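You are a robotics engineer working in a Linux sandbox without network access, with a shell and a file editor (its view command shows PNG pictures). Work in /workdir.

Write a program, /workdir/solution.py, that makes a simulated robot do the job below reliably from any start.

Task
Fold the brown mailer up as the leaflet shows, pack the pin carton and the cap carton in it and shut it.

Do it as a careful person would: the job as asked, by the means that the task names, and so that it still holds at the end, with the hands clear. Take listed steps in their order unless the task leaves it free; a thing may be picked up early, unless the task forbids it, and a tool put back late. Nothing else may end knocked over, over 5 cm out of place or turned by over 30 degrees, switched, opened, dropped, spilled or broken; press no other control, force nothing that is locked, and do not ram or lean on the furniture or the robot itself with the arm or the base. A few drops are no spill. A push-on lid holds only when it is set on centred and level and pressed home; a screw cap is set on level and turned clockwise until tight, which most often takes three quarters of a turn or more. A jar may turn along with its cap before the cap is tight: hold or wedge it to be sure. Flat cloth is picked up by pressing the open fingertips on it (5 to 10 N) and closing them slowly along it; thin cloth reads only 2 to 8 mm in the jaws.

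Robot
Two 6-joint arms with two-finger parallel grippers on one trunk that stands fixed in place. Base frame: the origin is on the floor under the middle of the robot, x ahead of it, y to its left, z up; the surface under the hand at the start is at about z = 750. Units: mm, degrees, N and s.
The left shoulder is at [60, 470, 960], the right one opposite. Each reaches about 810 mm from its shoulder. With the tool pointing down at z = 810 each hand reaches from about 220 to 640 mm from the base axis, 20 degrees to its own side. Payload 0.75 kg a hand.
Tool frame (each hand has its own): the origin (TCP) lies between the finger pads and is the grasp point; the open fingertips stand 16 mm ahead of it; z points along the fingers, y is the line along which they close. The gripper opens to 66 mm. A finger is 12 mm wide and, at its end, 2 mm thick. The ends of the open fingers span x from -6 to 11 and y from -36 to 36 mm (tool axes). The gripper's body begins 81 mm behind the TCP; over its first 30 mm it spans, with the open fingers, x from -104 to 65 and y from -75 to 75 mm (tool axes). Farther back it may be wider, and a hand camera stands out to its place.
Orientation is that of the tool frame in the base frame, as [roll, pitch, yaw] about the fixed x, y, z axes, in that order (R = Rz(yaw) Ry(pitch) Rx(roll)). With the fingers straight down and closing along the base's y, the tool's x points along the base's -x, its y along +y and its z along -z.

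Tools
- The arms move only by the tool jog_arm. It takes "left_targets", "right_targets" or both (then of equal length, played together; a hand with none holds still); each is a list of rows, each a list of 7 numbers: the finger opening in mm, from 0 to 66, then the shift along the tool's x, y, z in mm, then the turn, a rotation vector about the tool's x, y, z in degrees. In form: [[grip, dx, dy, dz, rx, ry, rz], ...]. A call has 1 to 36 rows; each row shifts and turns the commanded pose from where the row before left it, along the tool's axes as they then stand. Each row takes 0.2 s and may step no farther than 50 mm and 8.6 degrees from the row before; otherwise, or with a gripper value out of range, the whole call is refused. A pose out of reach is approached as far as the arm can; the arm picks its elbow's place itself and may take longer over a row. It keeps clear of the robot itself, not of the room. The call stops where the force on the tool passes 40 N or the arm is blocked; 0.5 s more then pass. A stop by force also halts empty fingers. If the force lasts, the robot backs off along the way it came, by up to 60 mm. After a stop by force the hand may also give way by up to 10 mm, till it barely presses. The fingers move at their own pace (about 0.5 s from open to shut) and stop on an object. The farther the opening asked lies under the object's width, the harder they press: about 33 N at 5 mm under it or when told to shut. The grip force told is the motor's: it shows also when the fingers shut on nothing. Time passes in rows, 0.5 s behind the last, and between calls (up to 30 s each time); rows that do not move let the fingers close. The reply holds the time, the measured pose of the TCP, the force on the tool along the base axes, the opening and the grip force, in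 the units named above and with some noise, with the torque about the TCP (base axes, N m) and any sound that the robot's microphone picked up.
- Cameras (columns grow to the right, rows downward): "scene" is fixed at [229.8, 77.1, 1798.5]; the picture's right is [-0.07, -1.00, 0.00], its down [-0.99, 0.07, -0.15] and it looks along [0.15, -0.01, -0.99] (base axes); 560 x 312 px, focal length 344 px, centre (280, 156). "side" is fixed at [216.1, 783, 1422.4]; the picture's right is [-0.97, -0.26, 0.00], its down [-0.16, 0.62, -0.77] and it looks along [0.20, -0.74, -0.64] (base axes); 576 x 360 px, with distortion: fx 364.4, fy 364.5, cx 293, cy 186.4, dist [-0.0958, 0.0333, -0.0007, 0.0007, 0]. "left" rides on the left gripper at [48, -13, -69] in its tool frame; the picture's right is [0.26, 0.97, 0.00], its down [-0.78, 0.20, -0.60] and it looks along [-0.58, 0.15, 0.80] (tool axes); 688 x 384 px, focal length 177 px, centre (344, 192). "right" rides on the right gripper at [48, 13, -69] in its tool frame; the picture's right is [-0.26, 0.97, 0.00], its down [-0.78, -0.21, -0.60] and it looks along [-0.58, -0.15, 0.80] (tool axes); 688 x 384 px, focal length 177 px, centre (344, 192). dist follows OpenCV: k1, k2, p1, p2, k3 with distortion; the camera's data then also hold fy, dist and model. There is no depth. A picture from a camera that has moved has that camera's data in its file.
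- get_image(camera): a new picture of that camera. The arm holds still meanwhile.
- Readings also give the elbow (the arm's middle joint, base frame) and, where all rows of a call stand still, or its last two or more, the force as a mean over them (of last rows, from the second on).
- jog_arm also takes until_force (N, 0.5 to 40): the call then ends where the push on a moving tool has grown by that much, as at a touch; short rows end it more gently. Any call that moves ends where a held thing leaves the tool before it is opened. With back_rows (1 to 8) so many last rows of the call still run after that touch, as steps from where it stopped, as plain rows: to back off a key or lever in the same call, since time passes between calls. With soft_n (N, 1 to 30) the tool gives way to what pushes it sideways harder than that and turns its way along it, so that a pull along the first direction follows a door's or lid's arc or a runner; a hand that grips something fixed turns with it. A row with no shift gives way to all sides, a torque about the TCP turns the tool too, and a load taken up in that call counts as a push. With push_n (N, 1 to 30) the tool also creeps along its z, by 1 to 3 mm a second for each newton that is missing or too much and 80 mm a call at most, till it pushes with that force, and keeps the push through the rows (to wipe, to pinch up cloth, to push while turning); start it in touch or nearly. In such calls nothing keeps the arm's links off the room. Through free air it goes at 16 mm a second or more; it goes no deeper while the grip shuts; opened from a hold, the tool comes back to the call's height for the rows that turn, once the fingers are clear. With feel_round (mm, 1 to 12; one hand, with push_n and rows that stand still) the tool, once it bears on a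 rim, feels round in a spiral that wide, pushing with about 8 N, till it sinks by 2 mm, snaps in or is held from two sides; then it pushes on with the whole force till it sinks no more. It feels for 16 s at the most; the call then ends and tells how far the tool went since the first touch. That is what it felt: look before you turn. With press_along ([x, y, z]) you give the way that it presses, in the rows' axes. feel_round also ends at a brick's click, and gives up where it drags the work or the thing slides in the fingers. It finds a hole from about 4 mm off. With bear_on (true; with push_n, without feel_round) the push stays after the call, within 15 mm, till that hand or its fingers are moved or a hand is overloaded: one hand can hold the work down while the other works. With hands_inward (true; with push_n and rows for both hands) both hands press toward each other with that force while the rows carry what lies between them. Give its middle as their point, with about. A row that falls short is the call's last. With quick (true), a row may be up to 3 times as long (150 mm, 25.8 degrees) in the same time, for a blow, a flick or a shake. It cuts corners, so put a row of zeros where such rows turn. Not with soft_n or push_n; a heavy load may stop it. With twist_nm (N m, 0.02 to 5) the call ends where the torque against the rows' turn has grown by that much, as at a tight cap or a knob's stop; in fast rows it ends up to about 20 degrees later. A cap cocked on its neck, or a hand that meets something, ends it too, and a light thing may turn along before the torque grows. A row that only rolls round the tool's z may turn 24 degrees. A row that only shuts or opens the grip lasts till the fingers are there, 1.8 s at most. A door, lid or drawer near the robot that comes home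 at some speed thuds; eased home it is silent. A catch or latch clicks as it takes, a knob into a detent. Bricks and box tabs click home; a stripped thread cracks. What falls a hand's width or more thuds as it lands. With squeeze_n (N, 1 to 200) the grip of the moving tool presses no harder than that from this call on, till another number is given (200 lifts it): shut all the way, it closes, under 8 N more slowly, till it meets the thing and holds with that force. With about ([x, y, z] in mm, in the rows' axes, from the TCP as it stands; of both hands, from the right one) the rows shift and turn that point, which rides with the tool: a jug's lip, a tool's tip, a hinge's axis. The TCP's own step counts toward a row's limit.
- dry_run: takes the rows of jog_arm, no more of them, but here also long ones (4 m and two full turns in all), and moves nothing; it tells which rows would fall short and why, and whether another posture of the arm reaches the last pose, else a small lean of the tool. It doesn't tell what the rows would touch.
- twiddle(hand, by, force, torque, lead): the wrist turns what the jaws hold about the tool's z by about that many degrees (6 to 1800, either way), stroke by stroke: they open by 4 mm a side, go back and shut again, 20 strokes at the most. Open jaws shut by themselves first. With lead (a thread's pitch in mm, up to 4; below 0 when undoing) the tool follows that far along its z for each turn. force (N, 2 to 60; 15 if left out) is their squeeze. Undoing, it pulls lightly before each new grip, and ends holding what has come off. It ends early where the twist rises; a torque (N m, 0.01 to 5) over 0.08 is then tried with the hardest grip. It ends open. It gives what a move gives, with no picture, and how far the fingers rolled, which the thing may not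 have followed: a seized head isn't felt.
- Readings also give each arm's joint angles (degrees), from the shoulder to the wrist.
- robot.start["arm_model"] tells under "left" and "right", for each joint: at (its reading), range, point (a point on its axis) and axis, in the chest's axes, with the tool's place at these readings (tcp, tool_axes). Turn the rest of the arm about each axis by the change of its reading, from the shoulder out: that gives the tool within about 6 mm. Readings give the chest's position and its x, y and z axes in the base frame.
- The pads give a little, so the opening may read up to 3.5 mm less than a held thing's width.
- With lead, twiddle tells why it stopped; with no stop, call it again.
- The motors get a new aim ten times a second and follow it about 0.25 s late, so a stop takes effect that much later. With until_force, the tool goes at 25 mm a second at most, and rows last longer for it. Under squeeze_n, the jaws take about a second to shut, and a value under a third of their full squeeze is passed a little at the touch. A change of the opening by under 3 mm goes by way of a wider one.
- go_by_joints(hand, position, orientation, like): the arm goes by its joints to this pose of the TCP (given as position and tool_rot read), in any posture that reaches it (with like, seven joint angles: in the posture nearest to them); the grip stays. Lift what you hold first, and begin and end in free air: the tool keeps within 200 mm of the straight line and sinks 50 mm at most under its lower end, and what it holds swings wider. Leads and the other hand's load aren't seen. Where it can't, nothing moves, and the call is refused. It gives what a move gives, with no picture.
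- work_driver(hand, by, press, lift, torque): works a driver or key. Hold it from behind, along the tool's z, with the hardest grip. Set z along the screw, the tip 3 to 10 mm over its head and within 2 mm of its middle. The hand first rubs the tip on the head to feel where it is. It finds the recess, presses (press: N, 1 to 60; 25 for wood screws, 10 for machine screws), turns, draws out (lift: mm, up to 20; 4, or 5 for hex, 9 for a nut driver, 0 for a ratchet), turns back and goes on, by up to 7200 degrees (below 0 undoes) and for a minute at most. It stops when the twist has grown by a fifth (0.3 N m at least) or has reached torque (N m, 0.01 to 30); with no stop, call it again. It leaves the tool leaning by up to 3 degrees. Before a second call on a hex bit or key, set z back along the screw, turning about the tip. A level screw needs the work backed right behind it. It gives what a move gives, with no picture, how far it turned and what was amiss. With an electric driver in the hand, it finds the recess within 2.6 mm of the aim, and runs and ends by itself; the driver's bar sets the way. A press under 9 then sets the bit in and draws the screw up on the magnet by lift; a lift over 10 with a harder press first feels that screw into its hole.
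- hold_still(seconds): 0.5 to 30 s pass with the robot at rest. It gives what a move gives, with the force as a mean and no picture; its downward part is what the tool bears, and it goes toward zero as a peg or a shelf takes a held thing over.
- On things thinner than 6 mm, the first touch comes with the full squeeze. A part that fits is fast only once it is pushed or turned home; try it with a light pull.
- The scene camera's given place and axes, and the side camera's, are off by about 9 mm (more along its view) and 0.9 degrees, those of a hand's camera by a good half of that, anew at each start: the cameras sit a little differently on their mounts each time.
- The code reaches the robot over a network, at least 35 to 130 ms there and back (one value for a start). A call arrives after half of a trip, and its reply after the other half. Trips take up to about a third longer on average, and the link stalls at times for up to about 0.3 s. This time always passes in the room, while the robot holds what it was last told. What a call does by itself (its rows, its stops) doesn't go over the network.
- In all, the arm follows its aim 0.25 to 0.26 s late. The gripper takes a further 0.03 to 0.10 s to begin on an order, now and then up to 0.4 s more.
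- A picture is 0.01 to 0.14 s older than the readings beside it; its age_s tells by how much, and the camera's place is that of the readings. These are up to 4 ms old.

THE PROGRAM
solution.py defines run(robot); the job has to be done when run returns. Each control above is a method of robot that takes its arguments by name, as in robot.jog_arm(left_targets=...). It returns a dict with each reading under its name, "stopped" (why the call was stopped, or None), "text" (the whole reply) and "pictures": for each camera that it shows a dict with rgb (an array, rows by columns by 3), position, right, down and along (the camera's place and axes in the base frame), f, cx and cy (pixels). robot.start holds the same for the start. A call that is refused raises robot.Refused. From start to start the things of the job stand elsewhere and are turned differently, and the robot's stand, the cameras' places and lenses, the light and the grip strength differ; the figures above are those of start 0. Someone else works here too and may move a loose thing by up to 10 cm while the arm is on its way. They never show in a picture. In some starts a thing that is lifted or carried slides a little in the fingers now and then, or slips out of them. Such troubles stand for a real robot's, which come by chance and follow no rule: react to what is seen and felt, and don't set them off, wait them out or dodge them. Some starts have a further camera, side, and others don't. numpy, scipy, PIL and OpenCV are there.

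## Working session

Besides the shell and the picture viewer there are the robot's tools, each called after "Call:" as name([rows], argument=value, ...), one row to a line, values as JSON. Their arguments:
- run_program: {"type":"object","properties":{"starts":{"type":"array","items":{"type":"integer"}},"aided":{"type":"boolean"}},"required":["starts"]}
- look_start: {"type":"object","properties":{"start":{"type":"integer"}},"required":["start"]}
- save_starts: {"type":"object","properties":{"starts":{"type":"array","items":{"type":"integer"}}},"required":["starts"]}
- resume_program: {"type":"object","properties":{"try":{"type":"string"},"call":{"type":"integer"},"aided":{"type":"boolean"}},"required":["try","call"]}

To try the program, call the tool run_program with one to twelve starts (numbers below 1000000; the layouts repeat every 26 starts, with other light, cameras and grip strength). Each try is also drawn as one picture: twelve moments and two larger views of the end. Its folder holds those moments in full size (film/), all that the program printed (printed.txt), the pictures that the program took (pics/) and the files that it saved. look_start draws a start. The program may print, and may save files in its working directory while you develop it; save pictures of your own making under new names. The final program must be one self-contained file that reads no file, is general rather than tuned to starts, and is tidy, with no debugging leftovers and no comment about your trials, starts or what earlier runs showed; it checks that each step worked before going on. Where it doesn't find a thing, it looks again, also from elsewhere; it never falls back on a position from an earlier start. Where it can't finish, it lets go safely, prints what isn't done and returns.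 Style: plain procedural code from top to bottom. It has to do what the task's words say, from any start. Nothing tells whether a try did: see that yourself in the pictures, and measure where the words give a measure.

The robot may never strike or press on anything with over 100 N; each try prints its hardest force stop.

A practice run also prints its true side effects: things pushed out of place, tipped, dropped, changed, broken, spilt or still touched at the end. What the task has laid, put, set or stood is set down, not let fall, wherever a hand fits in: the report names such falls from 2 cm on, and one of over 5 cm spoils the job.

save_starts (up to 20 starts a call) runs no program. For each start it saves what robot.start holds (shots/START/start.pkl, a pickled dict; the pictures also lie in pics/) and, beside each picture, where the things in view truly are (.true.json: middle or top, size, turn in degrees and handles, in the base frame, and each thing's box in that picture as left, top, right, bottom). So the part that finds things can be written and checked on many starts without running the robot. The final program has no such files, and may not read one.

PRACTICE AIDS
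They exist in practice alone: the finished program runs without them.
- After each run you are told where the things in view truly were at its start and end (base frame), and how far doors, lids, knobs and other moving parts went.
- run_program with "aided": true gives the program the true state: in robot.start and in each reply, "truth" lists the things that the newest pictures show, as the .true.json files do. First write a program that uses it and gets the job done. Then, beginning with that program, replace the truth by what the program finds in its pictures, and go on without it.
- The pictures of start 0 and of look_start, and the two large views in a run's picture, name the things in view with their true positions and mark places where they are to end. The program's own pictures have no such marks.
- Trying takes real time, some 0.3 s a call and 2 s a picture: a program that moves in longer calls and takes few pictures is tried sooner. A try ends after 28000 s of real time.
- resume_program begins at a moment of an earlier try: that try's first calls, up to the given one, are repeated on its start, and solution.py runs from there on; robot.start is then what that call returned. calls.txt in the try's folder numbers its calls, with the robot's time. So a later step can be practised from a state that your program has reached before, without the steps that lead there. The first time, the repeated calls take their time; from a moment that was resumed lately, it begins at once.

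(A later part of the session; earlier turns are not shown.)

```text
truly, at the start (base frame, mm): brown mailer middle [309.0, -25.0, 751.0], turned -103.0 degrees; pin carton middle [427.0, 301.0, 758.0], turned -121.0 degrees; brown mailer inside top [313.0, -26.0, 753.0], turned -103.0 degrees; cap carton middle [285.0, -317.0, 759.0], turned 104.0 degrees; brown mailer left inner wall middle [351.0, 152.0, 751.0], turned to -0.0 degrees (shut 90.0, open 0.0); brown mailer left wall top middle [344.0, 121.0, 751.0], turned to -0.0 degrees (shut 90.0, open 0.0); brown mailer left outer wall middle [336.0, 89.0, 751.0], turned to -0.0 degrees (shut 90.0, open 0.0); brown mailer left back ear middle [411.0, 61.0, 751.0], turned to 0.0 degrees (shut 90.0, open 0.0); brown mailer right back ear middle [362.0, -148.0, 751.0], turned to 0.0 degrees (shut 90.0, open 0.0); brown mailer right outer wall middle [282.0, -140.0, 751.0], turned to -0.0 degrees (shut 90.0, open 0.0); brown mailer right wall top middle [275.0, -172.0, 751.0], turned to -0.0 degrees (shut 90.0, open 0.0); brown mailer left front ear middle [257.0, 97.0, 751.0], turned to -0.0 degrees (shut 90.0, open 0.0); brown mailer right inner wall middle [267.0, -203.0, 751.0], turned to -0.0 degrees (shut 90.0, open 0.0); brown mailer back wall middle [388.0, -44.0, 751.0], turned to -0.0 degrees (shut 90.0, open 0.0); brown mailer right lid wing middle [443.0, -158.0, 751.0], turned to 0.0 degrees (shut 90.0, open 0.0); brown mailer right front ear middle [207.0, -112.0, 751.0], turned to -0.0 degrees (shut 90.0, open 0.0)
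truly, at the end (base frame, mm): brown mailer middle [379.0, -4.0, 751.0], turned -91.0 degrees; pin carton middle [475.0, 325.0, 758.0], turned -140.0 degrees; brown mailer inside top [383.0, -4.0, 753.0], turned -91.0 degrees; cap carton middle [285.0, -317.0, 759.0], turned 104.0 degrees; green plug middle [295.0, -555.0, 757.0], turned -90.0 degrees; red plug middle [367.0, -555.0, 757.0], turned -90.0 degrees; white plug middle [331.0, -633.0, 757.0], turned -90.0 degrees; black plug middle [439.0, -553.0, 757.0], turned -90.0 degrees; blue plug middle [403.0, -635.0, 757.0], turned -90.0 degrees; yellow plug middle [475.0, -635.0, 757.0], turned -90.0 degrees; brown mailer left inner wall middle [380.0, 178.0, 767.0], turned to 0.7 degrees (shut 90.0, open 0.0); brown mailer right inner wall middle [377.0, -186.0, 752.0], turned to 0.0 degrees (shut 90.0, open 0.0); brown mailer right wall top middle [377.0, -154.0, 752.0], turned to -0.1 degrees (shut 90.0, open 0.0); brown mailer left wall top middle [380.0, 147.0, 761.0], turned to 0.5 degrees (shut 90.0, open 0.0)
truly, parts that move: brown mailer left inner wall turns from 90 (shut) to 0 (open) degrees: -0 at the start, -0 to 8.2 on the way, 0.7 at the end; brown mailer left wall top turns from 90 (shut) to 0 (open) degrees: -0 at the start, -0 to 9 on the way, 0.5 at the end; brown mailer left outer wall turns from 90 (shut) to 0 (open) degrees: -0 at the start, -0.1 to 24 on the way, 8.9 at the end; brown mailer left back ear turns from 90 (shut) to 0 (open) degrees: 0 at the start, -44.9 to 142.5 on the way, 83.5 at the end; brown mailer right back ear turns from 90 (shut) to 0 (open) degrees: 0 at the start, -44.9 to 142.6 on the way, 83.7 at the end; brown mailer right outer wall turns from 90 (shut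) to 0 (open) degrees: -0 at the start, -1.6 to 0.7 on the way, 0.5 at the end; brown mailer right wall top turns from 90 (shut) to 0 (open) degrees: -0 at the start, -0.7 to -0 on the way, -0.1 at the end; brown mailer left front ear turns from 90 (shut) to 0 (open) degrees: -0 at the start, -7.8 to 147.7 on the way, 86.9 at the end
SUMMARY step 7 t 880.8 real 1342 ['7:the side flap lies flat', '7:the side flap lies flat', '7:the side flap lies flat'] [5 -3 1 y0]

start 8: the program ran to its end; ended at 950 s after 380 calls; force stops 0; side effects: none; picture: runs/066_start8/film.png
truly, at the start (base frame, mm): brown mailer middle [395.0, -1.0, 751.0], turned -89.0 degrees; pin carton middle [552.0, 268.0, 758.0], turned 50.0 degrees; brown mailer inside top [399.0, 0.0, 753.0], turned -89.0 degrees; cap carton middle [401.0, -291.0, 759.0], turned 64.0 degrees; brown mailer right front ear middle [318.0, -110.0, 751.0], turned to -0.0 degrees (shut 90.0, open 0.0); brown mailer right outer wall middle [398.0, -119.0, 751.0], turned to -0.0 degrees (shut 90.0, open 0.0); brown mailer right wall top middle [399.0, -151.0, 751.0], turned to -0.0 degrees (shut 90.0, open 0.0); brown mailer right inner wall middle [400.0, -183.0, 751.0], turned to -0.0 degrees (shut 90.0, open 0.0); brown mailer front wall middle [315.0, -3.0, 751.0], turned to 0.0 degrees (shut 90.0, open 0.0); brown mailer right back ear middle [477.0, -106.0, 751.0], turned to 0.0 degrees (shut 90.0, open 0.0); brown mailer back wall middle [476.0, 1.0, 751.0], turned to -0.0 degrees (shut 90.0, open 0.0); brown mailer left front ear middle [313.0, 105.0, 751.0], turned to -0.0 degrees (shut 90.0, open 0.0); brown mailer right lid wing middle [558.0, -95.0, 751.0], turned to 0.0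 degrees (shut 90.0, open 0.0); brown mailer left outer wall middle [392.0, 117.0, 751.0], turned to -0.0 degrees (shut 90.0, open 0.0); brown mailer lid middle [556.0, 3.0, 751.0], turned to -0.0 degrees (shut 90.0, open 0.0); brown mailer left back ear middle [472.0, 109.0, 751.0], turned to 0.0 degrees (shut 90.0, open 0.0)
truly, at the end (base frame, mm): brown mailer middle [377.0, -3.0, 751.0], turned -88.0 degrees; pin carton middle [556.0, 263.0, 758.0], turned 90.0 degrees; brown mailer inside top [381.0, -3.0, 753.0], turned -88.0 degrees; cap carton middle [463.0, -313.0, 759.0], turned 140.0 degrees; green plug middle [345.0, -555.0, 757.0], turned -90.0 degrees; red plug middle [417.0, -555.0, 757.0], turned -90.0 degrees; white plug middle [381.0, -633.0, 757.0], turned -90.0 degrees; black plug middle [489.0, -553.0, 757.0], turned -90.0 degrees; blue plug middle [453.0, -635.0, 757.0], turned -90.0 degrees; yellow plug middle [525.0, -635.0, 757.0], turned -90.0 degrees; brown mailer left inner wall middle [372.0, 179.0, 766.0], turned to 0.6 degrees (shut 90.0, open 0.0); brown mailer right inner wall middle [382.0, -185.0, 752.0], turned to -0.1 degrees (shut 90.0, open 0.0); brown mailer right wall top middle [381.0, -153.0, 752.0], turned to -0.1 degrees (shut 90.0, open 0.0); brown mailer left wall top middle [373.0, 147.0, 761.0], turned to 0.4 degrees (shut 90.0, open 0.0)
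truly, parts that move: brown mailer right front ear turns from 90 (shut) to 0 (open) degrees: -0 at the start, -3.8 to 146.4 on the way, 86.2 at the end; brown mailer right outer wall turns from 90 (shut) to 0 (open) degrees: -0 at the start, -1.6 to 0.8 on the way, 0.5 at the end; brown mailer right wall top turns from 90 (shut) to 0 (open) degrees: -0 at the start, -0.3 to -0 on the way, -0.1 at the end; brown mailer right inner wall turns from 90 (shut) to 0 (open) degrees: -0 at the start, -0.2 to -0 on the way, -0.1 at the end; brown mailer front wall turns from 90 (shut) to 0 (open) degrees: 0 at the start, 0 to 136.5 on the way, 81.1 at the end; brown mailer right back ear turns from 90 (shut) to 0 (open) degrees: 0 at the start, -40.8 to 143.1 on the way, 84.1 at the end; brown mailer back wall turns from 90 (shut) to 0 (open) degrees: -0 at the start, -0.1 to 151.3 on the way, 90.4 at the end; brown mailer left front ear turns from 90 (shut) to 0 (open) degrees: -0 at the start, -3.8 to 141 on the way, 82.7 at the end
SUMMARY step 7 t 950.4 real 1530 ['7:the side flap lies flat', '7:the side flap lies flat', '7:the side flap lies flat'] [-3 0 1 y1]

start 9: the program ran to its end; ended at 876 s after 358 calls; force stops 0; side effects: none; picture: runs/066_start9/film.png
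truly, at the start (base frame, mm): brown mailer middle [355.0, -44.0, 751.0], turned -77.0 degrees; pin carton middle [342.0, 241.0, 758.0], turned -112.0 degrees; brown mailer inside top [359.0, -43.0, 753.0], turned -77.0 degrees; cap carton middle [569.0, -387.0, 759.0], turned 65.0 degrees; brown mailer left wall top middle [322.0, 103.0, 751.0], turned to -0.0 degrees (shut 90.0, open 0.0); brown mailer left inner wall middle [315.0, 134.0, 751.0], turned to -0.0 degrees (shut 90.0, open 0.0); brown mailer left outer wall middle [329.0, 71.0, 751.0], turned to -0.0 degrees (shut 90.0, open 0.0); brown mailer left back ear middle [409.0, 78.0, 751.0], turned to 0.0 degrees (shut 90.0, open 0.0); brown mailer left front ear middle [254.0, 43.0, 751.0], turned to -0.0 degrees (shut 90.0, open 0.0); brown mailer right front ear middle [301.0, -166.0, 751.0], turned to -0.0 degrees (shut 90.0, open 0.0); brown mailer right outer wall middle [381.0, -159.0, 751.0], turned to -0.0 degrees (shut 90.0, open 0.0); brown mailer right wall top middle [388.0, -191.0, 751.0], turned to -0.0 degrees (shut 90.0, open 0.0); brown mailer left lid wing middle [490.0, 87.0, 751.0], turned to 0.0 degrees (shut 90.0, open 0.0); brown mailer front wall middle [276.0, -62.0, 751.0], turned to 0.0 degrees (shut 90.0, open 0.0); brown mailer right inner wall middle [395.0, -222.0, 751.0], turned to -0.0 degrees (shut 90.0, open 0.0); brown mailer back wall middle [434.0, -26.0, 751.0], turned to -0.0 degrees (shut 90.0, open 0.0)
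truly, at the end (base frame, mm): brown mailer middle [382.0, -7.0, 751.0], turned -90.0 degrees; pin carton middle [563.0, 264.0, 758.0], turned -90.0 degrees; brown mailer inside top [386.0, -7.0, 753.0], turned -90.0 degrees; cap carton middle [569.0, -387.0, 759.0], turned 65.0 degrees; green plug middle [345.0, -605.0, 757.0], turned -90.0 degrees; red plug middle [417.0, -605.0, 757.0], turned -90.0 degrees; white plug middle [381.0, -683.0, 757.0], turned -90.0 degrees; black plug middle [489.0, -603.0, 757.0], turned -90.0 degrees; yellow plug middle [525.0, -685.0, 757.0], turned -90.0 degrees; brown mailer right inner wall middle [383.0, -190.0, 753.0], turned to 0.1 degrees (shut 90.0, open 0.0); brown mailer left inner wall middle [381.0, 175.0, 761.0], turned to 11.9 degrees (shut 90.0, open 0.0); brown mailer right wall top middle [383.0, -158.0, 752.0], turned to -0.0 degrees (shut 90.0, open 0.0)
truly, parts that move: brown mailer left wall top turns from 90 (shut) to 0 (open) degrees: -0 at the start, -0 to 17.8 on the way, 5.4 at the end; brown mailer left inner wall turns from 90 (shut) to 0 (open) degrees: -0 at the start, -0 to 28.9 on the way, 11.9 at the end; brown mailer left outer wall turns from 90 (shut) to 0 (open) degrees: -0 at the start, -0.1 to 11.8 on the way, 0 at the end; brown mailer left back ear turns from 90 (shut) to 0 (open) degrees: 0 at the start, -41.7 to 144.3 on the way, 84.9 at the end; brown mailer left front ear turns from 90 (shut) to 0 (open) degrees: -0 at the start, -5.8 to 137.6 on the way, 80.7 at the end; brown mailer right front ear turns from 90 (shut) to 0 (open) degrees: -0 at the start, -5.8 to 144.8 on the way, 85.2 at the end; brown mailer right outer wall turns from 90 (shut) to 0 (open) degrees: -0 at the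 start, -1.5 to 0.7 on the way, 0.7 at the end; brown mailer right wall top turns from 90 (shut) to 0 (open) degrees: -0 at the start, -0.6 to 0.1 on the way, -0 at the end
SUMMARY step 7 t 876.0 real 1354 ['7:the side flap lies flat', '7:the side flap lies flat', '7:the side flap lies flat'] [0 -3 1 y-1] Lin=12

start 11: the program ran to its end; ended at 930 s after 369 calls; force stops 0; side effects: none; picture: runs/066_start11/film.png
truly, at the start (base frame, mm): brown mailer middle [300.0, -83.0, 751.0], turned -66.0 degrees; pin carton middle [385.0, 143.0, 758.0], turned -122.0 degrees; brown mailer inside top [303.0, -82.0, 753.0], turned -66.0 degrees; cap carton middle [295.0, -326.0, 759.0], turned 116.0 degrees; brown mailer right inner wall middle [374.0, -250.0, 751.0], turned to -0.0 degrees (shut 90.0, open 0.0); brown mailer right wall top middle [361.0, -221.0, 751.0], turned to -0.0 degrees (shut 90.0, open 0.0); brown mailer left back ear middle [328.0, 47.0, 751.0], turned to 0.0 degrees (shut 90.0, open 0.0); brown mailer right outer wall middle [348.0, -191.0, 751.0], turned to -0.0 degrees (shut 90.0, open 0.0); brown mailer left lid wing middle [406.0, 72.0, 751.0], turned to 0.0 degrees (shut 90.0, open 0.0); brown mailer right back ear middle [416.0, -149.0, 751.0], turned to 0.0 degrees (shut 90.0, open 0.0); brown mailer left outer wall middle [251.0, 24.0, 751.0], turned to -0.0 degrees (shut 90.0, open 0.0); brown mailer left wall top middle [238.0, 54.0, 751.0], turned to -0.0 degrees (shut 90.0, open 0.0); brown mailer right front ear middle [271.0, -214.0, 751.0], turned to -0.0 degrees (shut 90.0, open 0.0); brown mailer left inner wall middle [225.0, 83.0, 751.0], turned to -0.0 degrees (shut 90.0, open 0.0); brown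 mailer back wall middle [374.0, -50.0, 751.0], turned to -0.0 degrees (shut 90.0, open 0.0); brown mailer lid middle [446.0, -18.0, 751.0], turned to -0.0 degrees (shut 90.0, open 0.0)
truly, at the end (base frame, mm): brown mailer middle [381.0, -2.0, 751.0], turned -91.0 degrees; pin carton middle [561.0, 268.0, 758.0], turned -91.0 degrees; brown mailer inside top [385.0, -2.0, 753.0], turned -91.0 degrees; cap carton middle [295.0, -326.0, 759.0], turned 116.0 degrees; red plug middle [317.0, -655.0, 757.0], turned -90.0 degrees; green plug middle [245.0, -655.0, 757.0], turned -90.0 degrees; black plug middle [389.0, -653.0, 757.0], turned -90.0 degrees; white plug middle [281.0, -733.0, 757.0], turned -90.0 degrees; blue plug middle [353.0, -735.0, 757.0], turned -90.0 degrees; yellow plug middle [425.0, -735.0, 757.0], turned -90.0 degrees; brown mailer left inner wall middle [385.0, 179.0, 767.0], turned to 0.7 degrees (shut 90.0, open 0.0); brown mailer right inner wall middle [376.0, -185.0, 752.0], turned to 0.0 degrees (shut 90.0, open 0.0); brown mailer left wall top middle [384.0, 148.0, 761.0], turned to 0.5 degrees (shut 90.0, open 0.0); brown mailer right wall top middle [377.0, -153.0, 752.0], turned to -0.1 degrees (shut 90.0, open 0.0)
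truly, parts that move: brown mailer right inner wall turns from 90 (shut) to 0 (open) degrees: -0 at the start, -0.2 to 0.1 on the way, 0 at the end; brown mailer right wall top turns from 90 (shut) to 0 (open) degrees: -0 at the start, -0.4 to -0 on the way, -0.1 at the end; brown mailer left back ear turns from 90 (shut) to 0 (open) degrees: 0 at the start, -37.5 to 145.4 on the way, 85.5 at the end; brown mailer right outer wall turns from 90 (shut) to 0 (open) degrees: -0 at the start, -1.4 to 0.5 on the way, 0.4 at the end; brown mailer left lid wing turns from 90 (shut) to 0 (open) degrees: 0 at the start, 0 to 0.4 on the way, 0.2 at the end; brown mailer right back ear turns from 90 (shut) to 0 (open) degrees: 0 at the start, -37.5 to 147.3 on the way, 86.6 at the end; brown mailer left outer wall turns from 90 (shut) to 0 (open) degrees: -0 at the start, -0.1 to 24 on the way, 8.9 at the end; brown mailer left wall top turns from 90 (shut) to 0 (open) degrees: -0 at the start, -0 to 9.1 on the way, 0.5 at the end
SUMMARY step 7 t 930.3 real 1411 ['1:the pin carton is not under the hand', '7:the side flap lies flat', '7:the side flap lies flat', '7:the side flap lies flat'] [0 -2 1 y1]

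start 14: the program ran to its end; ended at 1048 s after 418 calls; force stops 0; side effects: none; picture: runs/066_start14/film.png
truly, at the start (base frame, mm): brown mailer middle [397.0, -9.0, 751.0], turned -119.0 degrees; pin carton middle [347.0, 316.0, 758.0], turned 53.0 degrees; brown mailer inside top [400.0, -11.0, 753.0], turned -119.0 degrees; cap carton middle [417.0, -237.0, 759.0], turned -90.0 degrees; brown mailer right back ear middle [415.0, -142.0, 751.0], turned to 0.0 degrees (shut 90.0, open 0.0); brown mailer right inner wall middle [309.0, -169.0, 751.0], turned to -0.0 degrees (shut 90.0, open 0.0); brown mailer right wall top middle [324.0, -141.0, 751.0], turned to -0.0 degrees (shut 90.0, open 0.0); brown mailer right outer wall middle [340.0, -112.0, 751.0], turned to -0.0 degrees (shut 90.0, open 0.0); brown mailer right lid wing middle [490.0, -173.0, 751.0], turned to 0.0 degrees (shut 90.0, open 0.0); brown mailer right front ear middle [275.0, -65.0, 751.0], turned to -0.0 degrees (shut 90.0, open 0.0); brown mailer back wall middle [468.0, -48.0, 751.0], turned to -0.0 degrees (shut 90.0, open 0.0); brown mailer left front ear middle [379.0, 123.0, 751.0], turned to -0.0 degrees (shut 90.0, open 0.0); brown mailer lid middle [537.0, -87.0, 751.0], turned to -0.0 degrees (shut 90.0, open 0.0); brown mailer front wall middle [326.0, 30.0, 751.0], turned to 0.0 degrees (shut 90.0, open 0.0); brown mailer left outer wall middle [454.0, 94.0, 751.0], turned to -0.0 degrees (shut 90.0, open 0.0); brown mailer left wall top middle [470.0, 123.0, 751.0], turned to -0.0 degrees (shut 90.0, open 0.0)
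truly, at the end (base frame, mm): brown mailer middle [368.0, 1.0, 751.0], turned -89.0 degrees; pin carton middle [462.0, 321.0, 758.0], turned 15.0 degrees; brown mailer inside top [372.0, 1.0, 753.0], turned -89.0 degrees; cap carton middle [463.0, -312.0, 759.0], turned -39.0 degrees; green plug middle [345.0, -555.0, 757.0], turned -90.0 degrees; red plug middle [417.0, -555.0, 757.0], turned -90.0 degrees; white plug middle [381.0, -633.0, 757.0], turned -90.0 degrees; black plug middle [489.0, -553.0, 757.0], turned -90.0 degrees; blue plug middle [453.0, -635.0, 757.0], turned -90.0 degrees; yellow plug middle [525.0, -635.0, 757.0], turned -90.0 degrees; brown mailer left inner wall middle [364.0, 183.0, 767.0], turned to 0.7 degrees (shut 90.0, open 0.0); brown mailer right inner wall middle [372.0, -182.0, 752.0], turned to 0.2 degrees (shut 90.0, open 0.0); brown mailer left wall top middle [365.0, 151.0, 761.0], turned to 0.6 degrees (shut 90.0, open 0.0); brown mailer right wall top middle [371.0, -150.0, 752.0], turned to 0.1 degrees (shut 90.0, open 0.0)
truly, parts that move: brown mailer right back ear turns from 90 (shut) to 0 (open) degrees: 0 at the start, -40.6 to 143.4 on the way, 84.2 at the end; brown mailer right inner wall turns from 90 (shut) to 0 (open) degrees: -0 at the start, -0.5 to 0.4 on the way, 0.2 at the end; brown mailer right wall top turns from 90 (shut) to 0 (open) degrees: -0 at the start, -0.8 to 0.3 on the way, 0.1 at the end; brown mailer right outer wall turns from 90 (shut) to 0 (open) degrees: -0 at the start, -1.3 to 0.8 on the way, 0.4 at the end; brown mailer right lid wing turns from 90 (shut) to 0 (open) degrees: 0 at the start, -10.7 to 44.5 on the way, -1 at the end; brown mailer right front ear turns from 90 (shut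) to 0 (open) degrees: -0 at the start, -3 to 146.8 on the way, 86.2 at the end; brown mailer back wall turns from 90 (shut) to 0 (open) degrees: -0 at the start, -0 to 151.3 on the way, 87.2 at the end; brown mailer left front ear turns from 90 (shut) to 0 (open) degrees: -0 at the start, -3 to 144.7 on the way, 85.3 at the end
SUMMARY step 7 t 1047.7 real 1664 ['4:the front wall does not stand', '7:the side flap lies flat', '7:the side flap lies flat', '7:the side flap lies flat'] [-7 1 1 y1]

start 15: the program ran to its end; ended at 913 s after 376 calls; force stops 0; side effects: none; picture: runs/066_start15/film.png
truly, at the start (base frame, mm): brown mailer middle [317.0, 61.0, 751.0], turned -84.0 degrees; pin carton middle [315.0, 365.0, 758.0], turned -115.0 degrees; brown mailer inside top [321.0, 61.0, 753.0], turned -84.0 degrees; cap carton middle [522.0, -155.0, 759.0], turned 100.0 degrees; blue plug middle [403.0, -585.0, 757.0], turned -90.0 degrees; white plug middle [331.0, -583.0, 757.0], turned -90.0 degrees; yellow plug middle [475.0, -585.0, 757.0], turned -90.0 degrees; red plug middle [367.0, -505.0, 757.0], turned -90.0 degrees; brown mailer left back ear middle [384.0, 177.0, 751.0], turned to 0.0 degrees (shut 90.0, open 0.0); black plug middle [439.0, -503.0, 757.0], turned -90.0 degrees; brown mailer left wall top middle [300.0, 211.0, 751.0], turned to -0.0 degrees (shut 90.0, open 0.0); green plug middle [295.0, -505.0, 757.0], turned -90.0 degrees; brown mailer left inner wall middle [296.0, 243.0, 751.0], turned to -0.0 degrees (shut 90.0, open 0.0); brown mailer left outer wall middle [304.0, 178.0, 751.0], turned to -0.0 degrees (shut 90.0, open 0.0); brown mailer left lid wing middle [465.0, 177.0, 751.0], turned to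 0.0 degrees (shut 90.0, open 0.0); brown mailer left front ear middle [226.0, 159.0, 751.0], turned to -0.0 degrees (shut 90.0, open 0.0)
truly, at the end (base frame, mm): brown mailer middle [379.0, -5.0, 751.0], turned -89.0 degrees; pin carton middle [315.0, 365.0, 758.0], turned -115.0 degrees; brown mailer inside top [383.0, -5.0, 753.0], turned -89.0 degrees; cap carton middle [497.0, -322.0, 759.0], turned 141.0 degrees; green plug middle [295.0, -505.0, 757.0], turned -90.0 degrees; red plug middle [367.0, -505.0, 757.0], turned -90.0 degrees; white plug middle [331.0, -583.0, 757.0], turned -90.0 degrees; blue plug middle [403.0, -585.0, 757.0], turned -90.0 degrees; black plug middle [439.0, -503.0, 757.0], turned -90.0 degrees; yellow plug middle [475.0, -585.0, 757.0], turned -90.0 degrees; brown mailer right inner wall middle [381.0, -188.0, 753.0], turned to 0.2 degrees (shut 90.0, open 0.0); brown mailer left inner wall middle [377.0, 177.0, 758.0], turned to 12.3 degrees (shut 90.0, open 0.0); brown mailer right wall top middle [381.0, -156.0, 752.0], turned to 0.5 degrees (shut 90.0, open 0.0); brown mailer left wall top middle [377.0, 146.0, 752.0], turned to 0.2 degrees (shut 90.0, open 0.0)
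truly, parts that move: brown mailer left back ear turns from 90 (shut) to 0 (open) degrees: 0 at the start, -35.8 to 142.6 on the way, 83.9 at the end; brown mailer left wall top turns from 90 (shut) to 0 (open) degrees: -0 at the start, -0 to 9.7 on the way, 0.2 at the end; brown mailer left inner wall turns from 90 (shut) to 0 (open) degrees: -0 at the start, -0.1 to 26.4 on the way, 12.3 at the end; brown mailer left outer wall turns from 90 (shut) to 0 (open) degrees: -0 at the start, -0.1 to 13.2 on the way, 0 at the end; brown mailer left lid wing turns from 90 (shut) to 0 (open) degrees: 0 at the start, 0 to 0.3 on the way, 0.1 at the end; brown mailer left front ear turns from 90 (shut) to 0 (open) degrees: -0 at the start, -11.8 to 144.3 on the way, 85.1 at the end; brown mailer front wall turns from 90 (shut) to 0 (open) degrees: 0 at the start, 0 to 140.5 on the way, 83.6 at the end; brown mailer back wall turns from 90 (shut) to 0 (open) degrees: -0 at the start, -0 to 150.1 on the way, 88.8 at the end
SUMMARY step 7 t 912.5 real 1398 ['5:the right back ear jams', '7:the side flap lies flat', '7:the side flap lies flat', '7:the side flap lies flat'] [1 -4 1 y1] Lin=12

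start 16: the program ran to its end; ended at 936 s after 375 calls; force stops 0; side effects: none; picture: runs/066_start16/film.png
truly, at the start (base frame, mm): brown mailer middle [351.0, 62.0, 751.0], turned -75.0 degrees; pin carton middle [439.0, 362.0, 758.0], turned 80.0 degrees; brown mailer inside top [355.0, 63.0, 753.0], turned -75.0 degrees; cap carton middle [479.0, -260.0, 759.0], turned 124.0 degrees; brown mailer right front ear middle [302.0, -63.0, 751.0], turned to -0.0 degrees (shut 90.0, open 0.0); brown mailer right wall top middle [390.0, -84.0, 751.0], turned to -0.0 degrees (shut 90.0, open 0.0); brown mailer right outer wall middle [382.0, -52.0, 751.0], turned to -0.0 degrees (shut 90.0, open 0.0); brown mailer right inner wall middle [399.0, -115.0, 751.0], turned to -0.0 degrees (shut 90.0, open 0.0); brown mailer right back ear middle [456.0, -21.0, 751.0], turned to 0.0 degrees (shut 90.0, open 0.0); brown mailer front wall middle [273.0, 41.0, 751.0], turned to 0.0 degrees (shut 90.0, open 0.0); brown mailer left back ear middle [400.0, 186.0, 751.0], turned to 0.0 degrees (shut 90.0, open 0.0); brown mailer left wall top middle [312.0, 208.0, 751.0], turned to -0.0 degrees (shut 90.0, open 0.0); brown mailer left inner wall middle [304.0, 238.0, 751.0], turned to -0.0 degrees (shut 90.0, open 0.0); brown mailer left outer wall middle [321.0, 176.0, 751.0], turned to -0.0 degrees (shut 90.0, open 0.0); brown mailer back wall middle [430.0, 83.0, 751.0], turned to -0.0 degrees (shut 90.0, open 0.0); brown mailer left lid wing middle [481.0, 199.0, 751.0], turned to 0.0 degrees (shut 90.0, open 0.0)
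truly, at the end (base frame, mm): brown mailer middle [385.0, -6.0, 751.0], turned -89.0 degrees; pin carton middle [470.0, 351.0, 758.0], turned 39.0 degrees; brown mailer inside top [389.0, -6.0, 753.0], turned -89.0 degrees; cap carton middle [481.0, -320.0, 759.0], turned 140.0 degrees; green plug middle [345.0, -505.0, 757.0], turned -90.0 degrees; white plug middle [381.0, -583.0, 757.0], turned -90.0 degrees; red plug middle [417.0, -505.0, 757.0], turned -90.0 degrees; blue plug middle [453.0, -585.0, 757.0], turned -90.0 degrees; black plug middle [489.0, -503.0, 757.0], turned -90.0 degrees; yellow plug middle [525.0, -585.0, 757.0], turned -90.0 degrees; brown mailer left inner wall middle [381.0, 176.0, 764.0], turned to 0.6 degrees (shut 90.0, open 0.0); brown mailer right inner wall middle [388.0, -189.0, 752.0], turned to 0.2 degrees (shut 90.0, open 0.0); brown mailer left wall top middle [382.0, 145.0, 759.0], turned to 0.4 degrees (shut 90.0, open 0.0); brown mailer right wall top middle [388.0, -157.0, 752.0], turned to 0.1 degrees (shut 90.0, open 0.0)
truly, parts that move: brown mailer right front ear turns from 90 (shut) to 0 (open) degrees: -0 at the start, -3.9 to 144.1 on the way, 84.8 at the end; brown mailer right wall top turns from 90 (shut) to 0 (open) degrees: -0 at the start, -0.6 to 0.2 on the way, 0.1 at the end; brown mailer right outer wall turns from 90 (shut) to 0 (open) degrees: -0 at the start, -1.5 to 0.5 on the way, 0.5 at the end; brown mailer right inner wall turns from 90 (shut) to 0 (open) degrees: -0 at the start, -0.3 to 0.4 on the way, 0.2 at the end; brown mailer right back ear turns from 90 (shut) to 0 (open) degrees: 0 at the start, -34.8 to 146.9 on the way, 86.4 at the end; brown mailer front wall turns from 90 (shut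) to 0 (open) degrees: 0 at the start, 0 to 136.6 on the way, 81.2 at the end; brown mailer left back ear turns from 90 (shut) to 0 (open) degrees: 0 at the start, -34.8 to 145.3 on the way, 85.4 at the end; brown mailer left wall top turns from 90 (shut) to 0 (open) degrees: -0 at the start, -0 to 11.5 on the way, 0.4 at the end
SUMMARY step 7 t 935.8 real 1418 ['7:the side flap lies flat', '7:the side flap lies flat', '7:the side flap lies flat'] [0 -9 1 y0]

start 19: the program ran to its end; ended at 897 s after 363 calls; force stops 0; side effects: none; picture: runs/066_start19/film.png
truly, at the start (base frame, mm): brown mailer middle [360.0, 138.0, 751.0], turned -97.0 degrees; pin carton middle [527.0, 322.0, 758.0], turned 124.0 degrees; brown mailer inside top [364.0, 137.0, 753.0], turned -97.0 degrees; cap carton middle [332.0, -237.0, 759.0], turned -78.0 degrees; brown mailer left wall top middle [379.0, 287.0, 751.0], turned to -0.0 degrees (shut 90.0, open 0.0); brown mailer left outer wall middle [374.0, 255.0, 751.0], turned to -0.0 degrees (shut 90.0, open 0.0); brown mailer left inner wall middle [383.0, 319.0, 751.0], turned to -0.0 degrees (shut 90.0, open 0.0); brown mailer left back ear middle [452.0, 234.0, 751.0], turned to 0.0 degrees (shut 90.0, open 0.0); brown mailer left front ear middle [294.0, 254.0, 751.0], turned to -0.0 degrees (shut 90.0, open 0.0); brown mailer left lid wing middle [531.0, 215.0, 751.0], turned to 0.0 degrees (shut 90.0, open 0.0); brown mailer back wall middle [440.0, 127.0, 751.0], turned to -0.0 degrees (shut 90.0, open 0.0); brown mailer right inner wall middle [336.0, -44.0, 751.0], turned to -0.0 degrees (shut 90.0, open 0.0); brown mailer right wall top middle [340.0, -12.0, 751.0], turned to -0.0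 degrees (shut 90.0, open 0.0); brown mailer right front ear middle [267.0, 41.0, 751.0], turned to -0.0 degrees (shut 90.0, open 0.0); brown mailer right outer wall middle [345.0, 21.0, 751.0], turned to -0.0 degrees (shut 90.0, open 0.0); brown mailer lid middle [519.0, 117.0, 751.0], turned to -0.0 degrees (shut 90.0, open 0.0)
truly, at the end (base frame, mm): brown mailer middle [372.0, 2.0, 751.0], turned -89.0 degrees; pin carton middle [527.0, 322.0, 758.0], turned 124.0 degrees; brown mailer inside top [376.0, 2.0, 753.0], turned -89.0 degrees; cap carton middle [462.0, -318.0, 759.0], turned -40.0 degrees; white plug middle [331.0, -533.0, 757.0], turned -90.0 degrees; green plug middle [295.0, -455.0, 757.0], turned -90.0 degrees; red plug middle [367.0, -455.0, 757.0], turned -90.0 degrees; blue plug middle [403.0, -535.0, 757.0], turned -90.0 degrees; black plug middle [439.0, -453.0, 757.0], turned -90.0 degrees; yellow plug middle [475.0, -535.0, 757.0], turned -90.0 degrees; brown mailer left inner wall middle [368.0, 183.0, 768.0], turned to 0.7 degrees (shut 90.0, open 0.0); brown mailer right inner wall middle [376.0, -181.0, 753.0], turned to 0.3 degrees (shut 90.0, open 0.0); brown mailer left wall top middle [368.0, 152.0, 762.0], turned to 0.6 degrees (shut 90.0, open 0.0)
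truly, parts that move: brown mailer left wall top turns from 90 (shut) to 0 (open) degrees: -0 at the start, -0 to 8.9 on the way, 0.6 at the end; brown mailer left outer wall turns from 90 (shut) to 0 (open) degrees: -0 at the start, -0.1 to 25 on the way, 9.7 at the end; brown mailer left inner wall turns from 90 (shut) to 0 (open) degrees: -0 at the start, -0 to 8.1 on the way, 0.7 at the end; brown mailer left back ear turns from 90 (shut) to 0 (open) degrees: 0 at the start, -38.7 to 142.5 on the way, 83.6 at the end; brown mailer left front ear turns from 90 (shut) to 0 (open) degrees: -0 at the start, -6.7 to 150.3 on the way, 88.5 at the end; brown mailer left lid wing turns from 90 (shut) to 0 (open) degrees: 0 at the start, 0 to 0.4 on the way, 0.2 at the end; brown mailer back wall turns from 90 (shut) to 0 (open) degrees: -0 at the start, -0.1 to 150.8 on the way, 89.7 at the end; brown mailer right inner wall turns from 90 (shut) to 0 (open) degrees: -0 at the start, -0.1 to 0.7 on the way, 0.3 at the end
SUMMARY step 7 t 897.2 real 1417 ['7:the side flap lies flat', '7:the side flap lies flat', '7:the side flap lies flat'] [-3 -1 1 y0]

start 21: the program ran to its end; ended at 905 s after 363 calls; force stops 0; side effects: none; picture: runs/066_start21/film.png
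truly, at the start (base frame, mm): brown mailer middle [406.0, -31.0, 751.0], turned -115.0 degrees; pin carton middle [399.0, 241.0, 758.0], turned 170.0 degrees; brown mailer inside top [410.0, -33.0, 753.0], turned -115.0 degrees; cap carton middle [419.0, -391.0, 759.0], turned -177.0 degrees; brown mailer right wall top middle [343.0, -168.0, 751.0], turned to -0.0 degrees (shut 90.0, open 0.0); brown mailer right outer wall middle [357.0, -138.0, 751.0], turned to -0.0 degrees (shut 90.0, open 0.0); brown mailer right inner wall middle [330.0, -197.0, 751.0], turned to -0.0 degrees (shut 90.0, open 0.0); brown mailer right front ear middle [289.0, -95.0, 751.0], turned to -0.0 degrees (shut 90.0, open 0.0); brown mailer left front ear middle [379.0, 100.0, 751.0], turned to -0.0 degrees (shut 90.0, open 0.0); brown mailer right back ear middle [433.0, -162.0, 751.0], turned to 0.0 degrees (shut 90.0, open 0.0); brown mailer front wall middle [333.0, 3.0, 751.0], turned to 0.0 degrees (shut 90.0, open 0.0); brown mailer left outer wall middle [455.0, 76.0, 751.0], turned to -0.0 degrees (shut 90.0, open 0.0); brown mailer left wall top middle [469.0, 106.0, 751.0], turned to -0.0 degrees (shut 90.0, open 0.0); brown mailer left inner wall middle [483.0, 135.0, 751.0], turned to -0.0 degrees (shut 90.0, open 0.0); brown mailer back wall middle [480.0, -65.0, 751.0], turned to -0.0 degrees (shut 90.0, open 0.0); brown mailer right lid wing middle [511.0, -188.0, 751.0], turned to 0.0 degrees (shut 90.0, open 0.0)
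truly, at the end (base frame, mm): brown mailer middle [372.0, -3.0, 751.0], turned -88.0 degrees; pin carton middle [557.0, 267.0, 758.0], turned 90.0 degrees; brown mailer inside top [376.0, -3.0, 753.0], turned -88.0 degrees; cap carton middle [419.0, -391.0, 759.0], turned -177.0 degrees; green plug middle [395.0, -605.0, 757.0], turned -90.0 degrees; red plug middle [467.0, -605.0, 757.0], turned -90.0 degrees; white plug middle [431.0, -683.0, 757.0], turned -90.0 degrees; black plug middle [539.0, -603.0, 757.0], turned -90.0 degrees; blue plug middle [503.0, -685.0, 757.0], turned -90.0 degrees; yellow plug middle [575.0, -685.0, 757.0], turned -90.0 degrees; brown mailer left inner wall middle [367.0, 179.0, 763.0], turned to 0.6 degrees (shut 90.0, open 0.0); brown mailer right inner wall middle [377.0, -186.0, 753.0], turned to 0.0 degrees (shut 90.0, open 0.0); brown mailer left wall top middle [368.0, 147.0, 759.0], turned to 0.4 degrees (shut 90.0, open 0.0); brown mailer right wall top middle [376.0, -154.0, 752.0], turned to -0.1 degrees (shut 90.0, open 0.0)
truly, parts that move: brown mailer right wall top turns from 90 (shut) to 0 (open) degrees: -0 at the start, -0.7 to -0 on the way, -0.1 at the end; brown mailer right outer wall turns from 90 (shut) to 0 (open) degrees: -0 at the start, -1.6 to 0.6 on the way, 0.6 at the end; brown mailer right inner wall turns from 90 (shut) to 0 (open) degrees: -0 at the start, -0.4 to 0.1 on the way, 0 at the end; brown mailer right front ear turns from 90 (shut) to 0 (open) degrees: -0 at the start, -8.5 to 147.6 on the way, 86.8 at the end; brown mailer left front ear turns from 90 (shut) to 0 (open) degrees: -0 at the start, -8.5 to 143.5 on the way, 84.6 at the end; brown mailer right back ear turns from 90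 (shut) to 0 (open) degrees: 0 at the start, -38.7 to 147.6 on the way, 86.7 at the end; brown mailer front wall turns from 90 (shut) to 0 (open) degrees: 0 at the start, 0 to 138.9 on the way, 82.6 at the end; brown mailer left outer wall turns from 90 (shut) to 0 (open) degrees: -0 at the start, -0.1 to 21.1 on the way, 6.9 at the end
SUMMARY step 7 t 904.6 real 1371 ['7:the side flap lies flat', '7:the side flap lies flat', '7:the side flap lies flat'] [-3 -1 1 y0]
```

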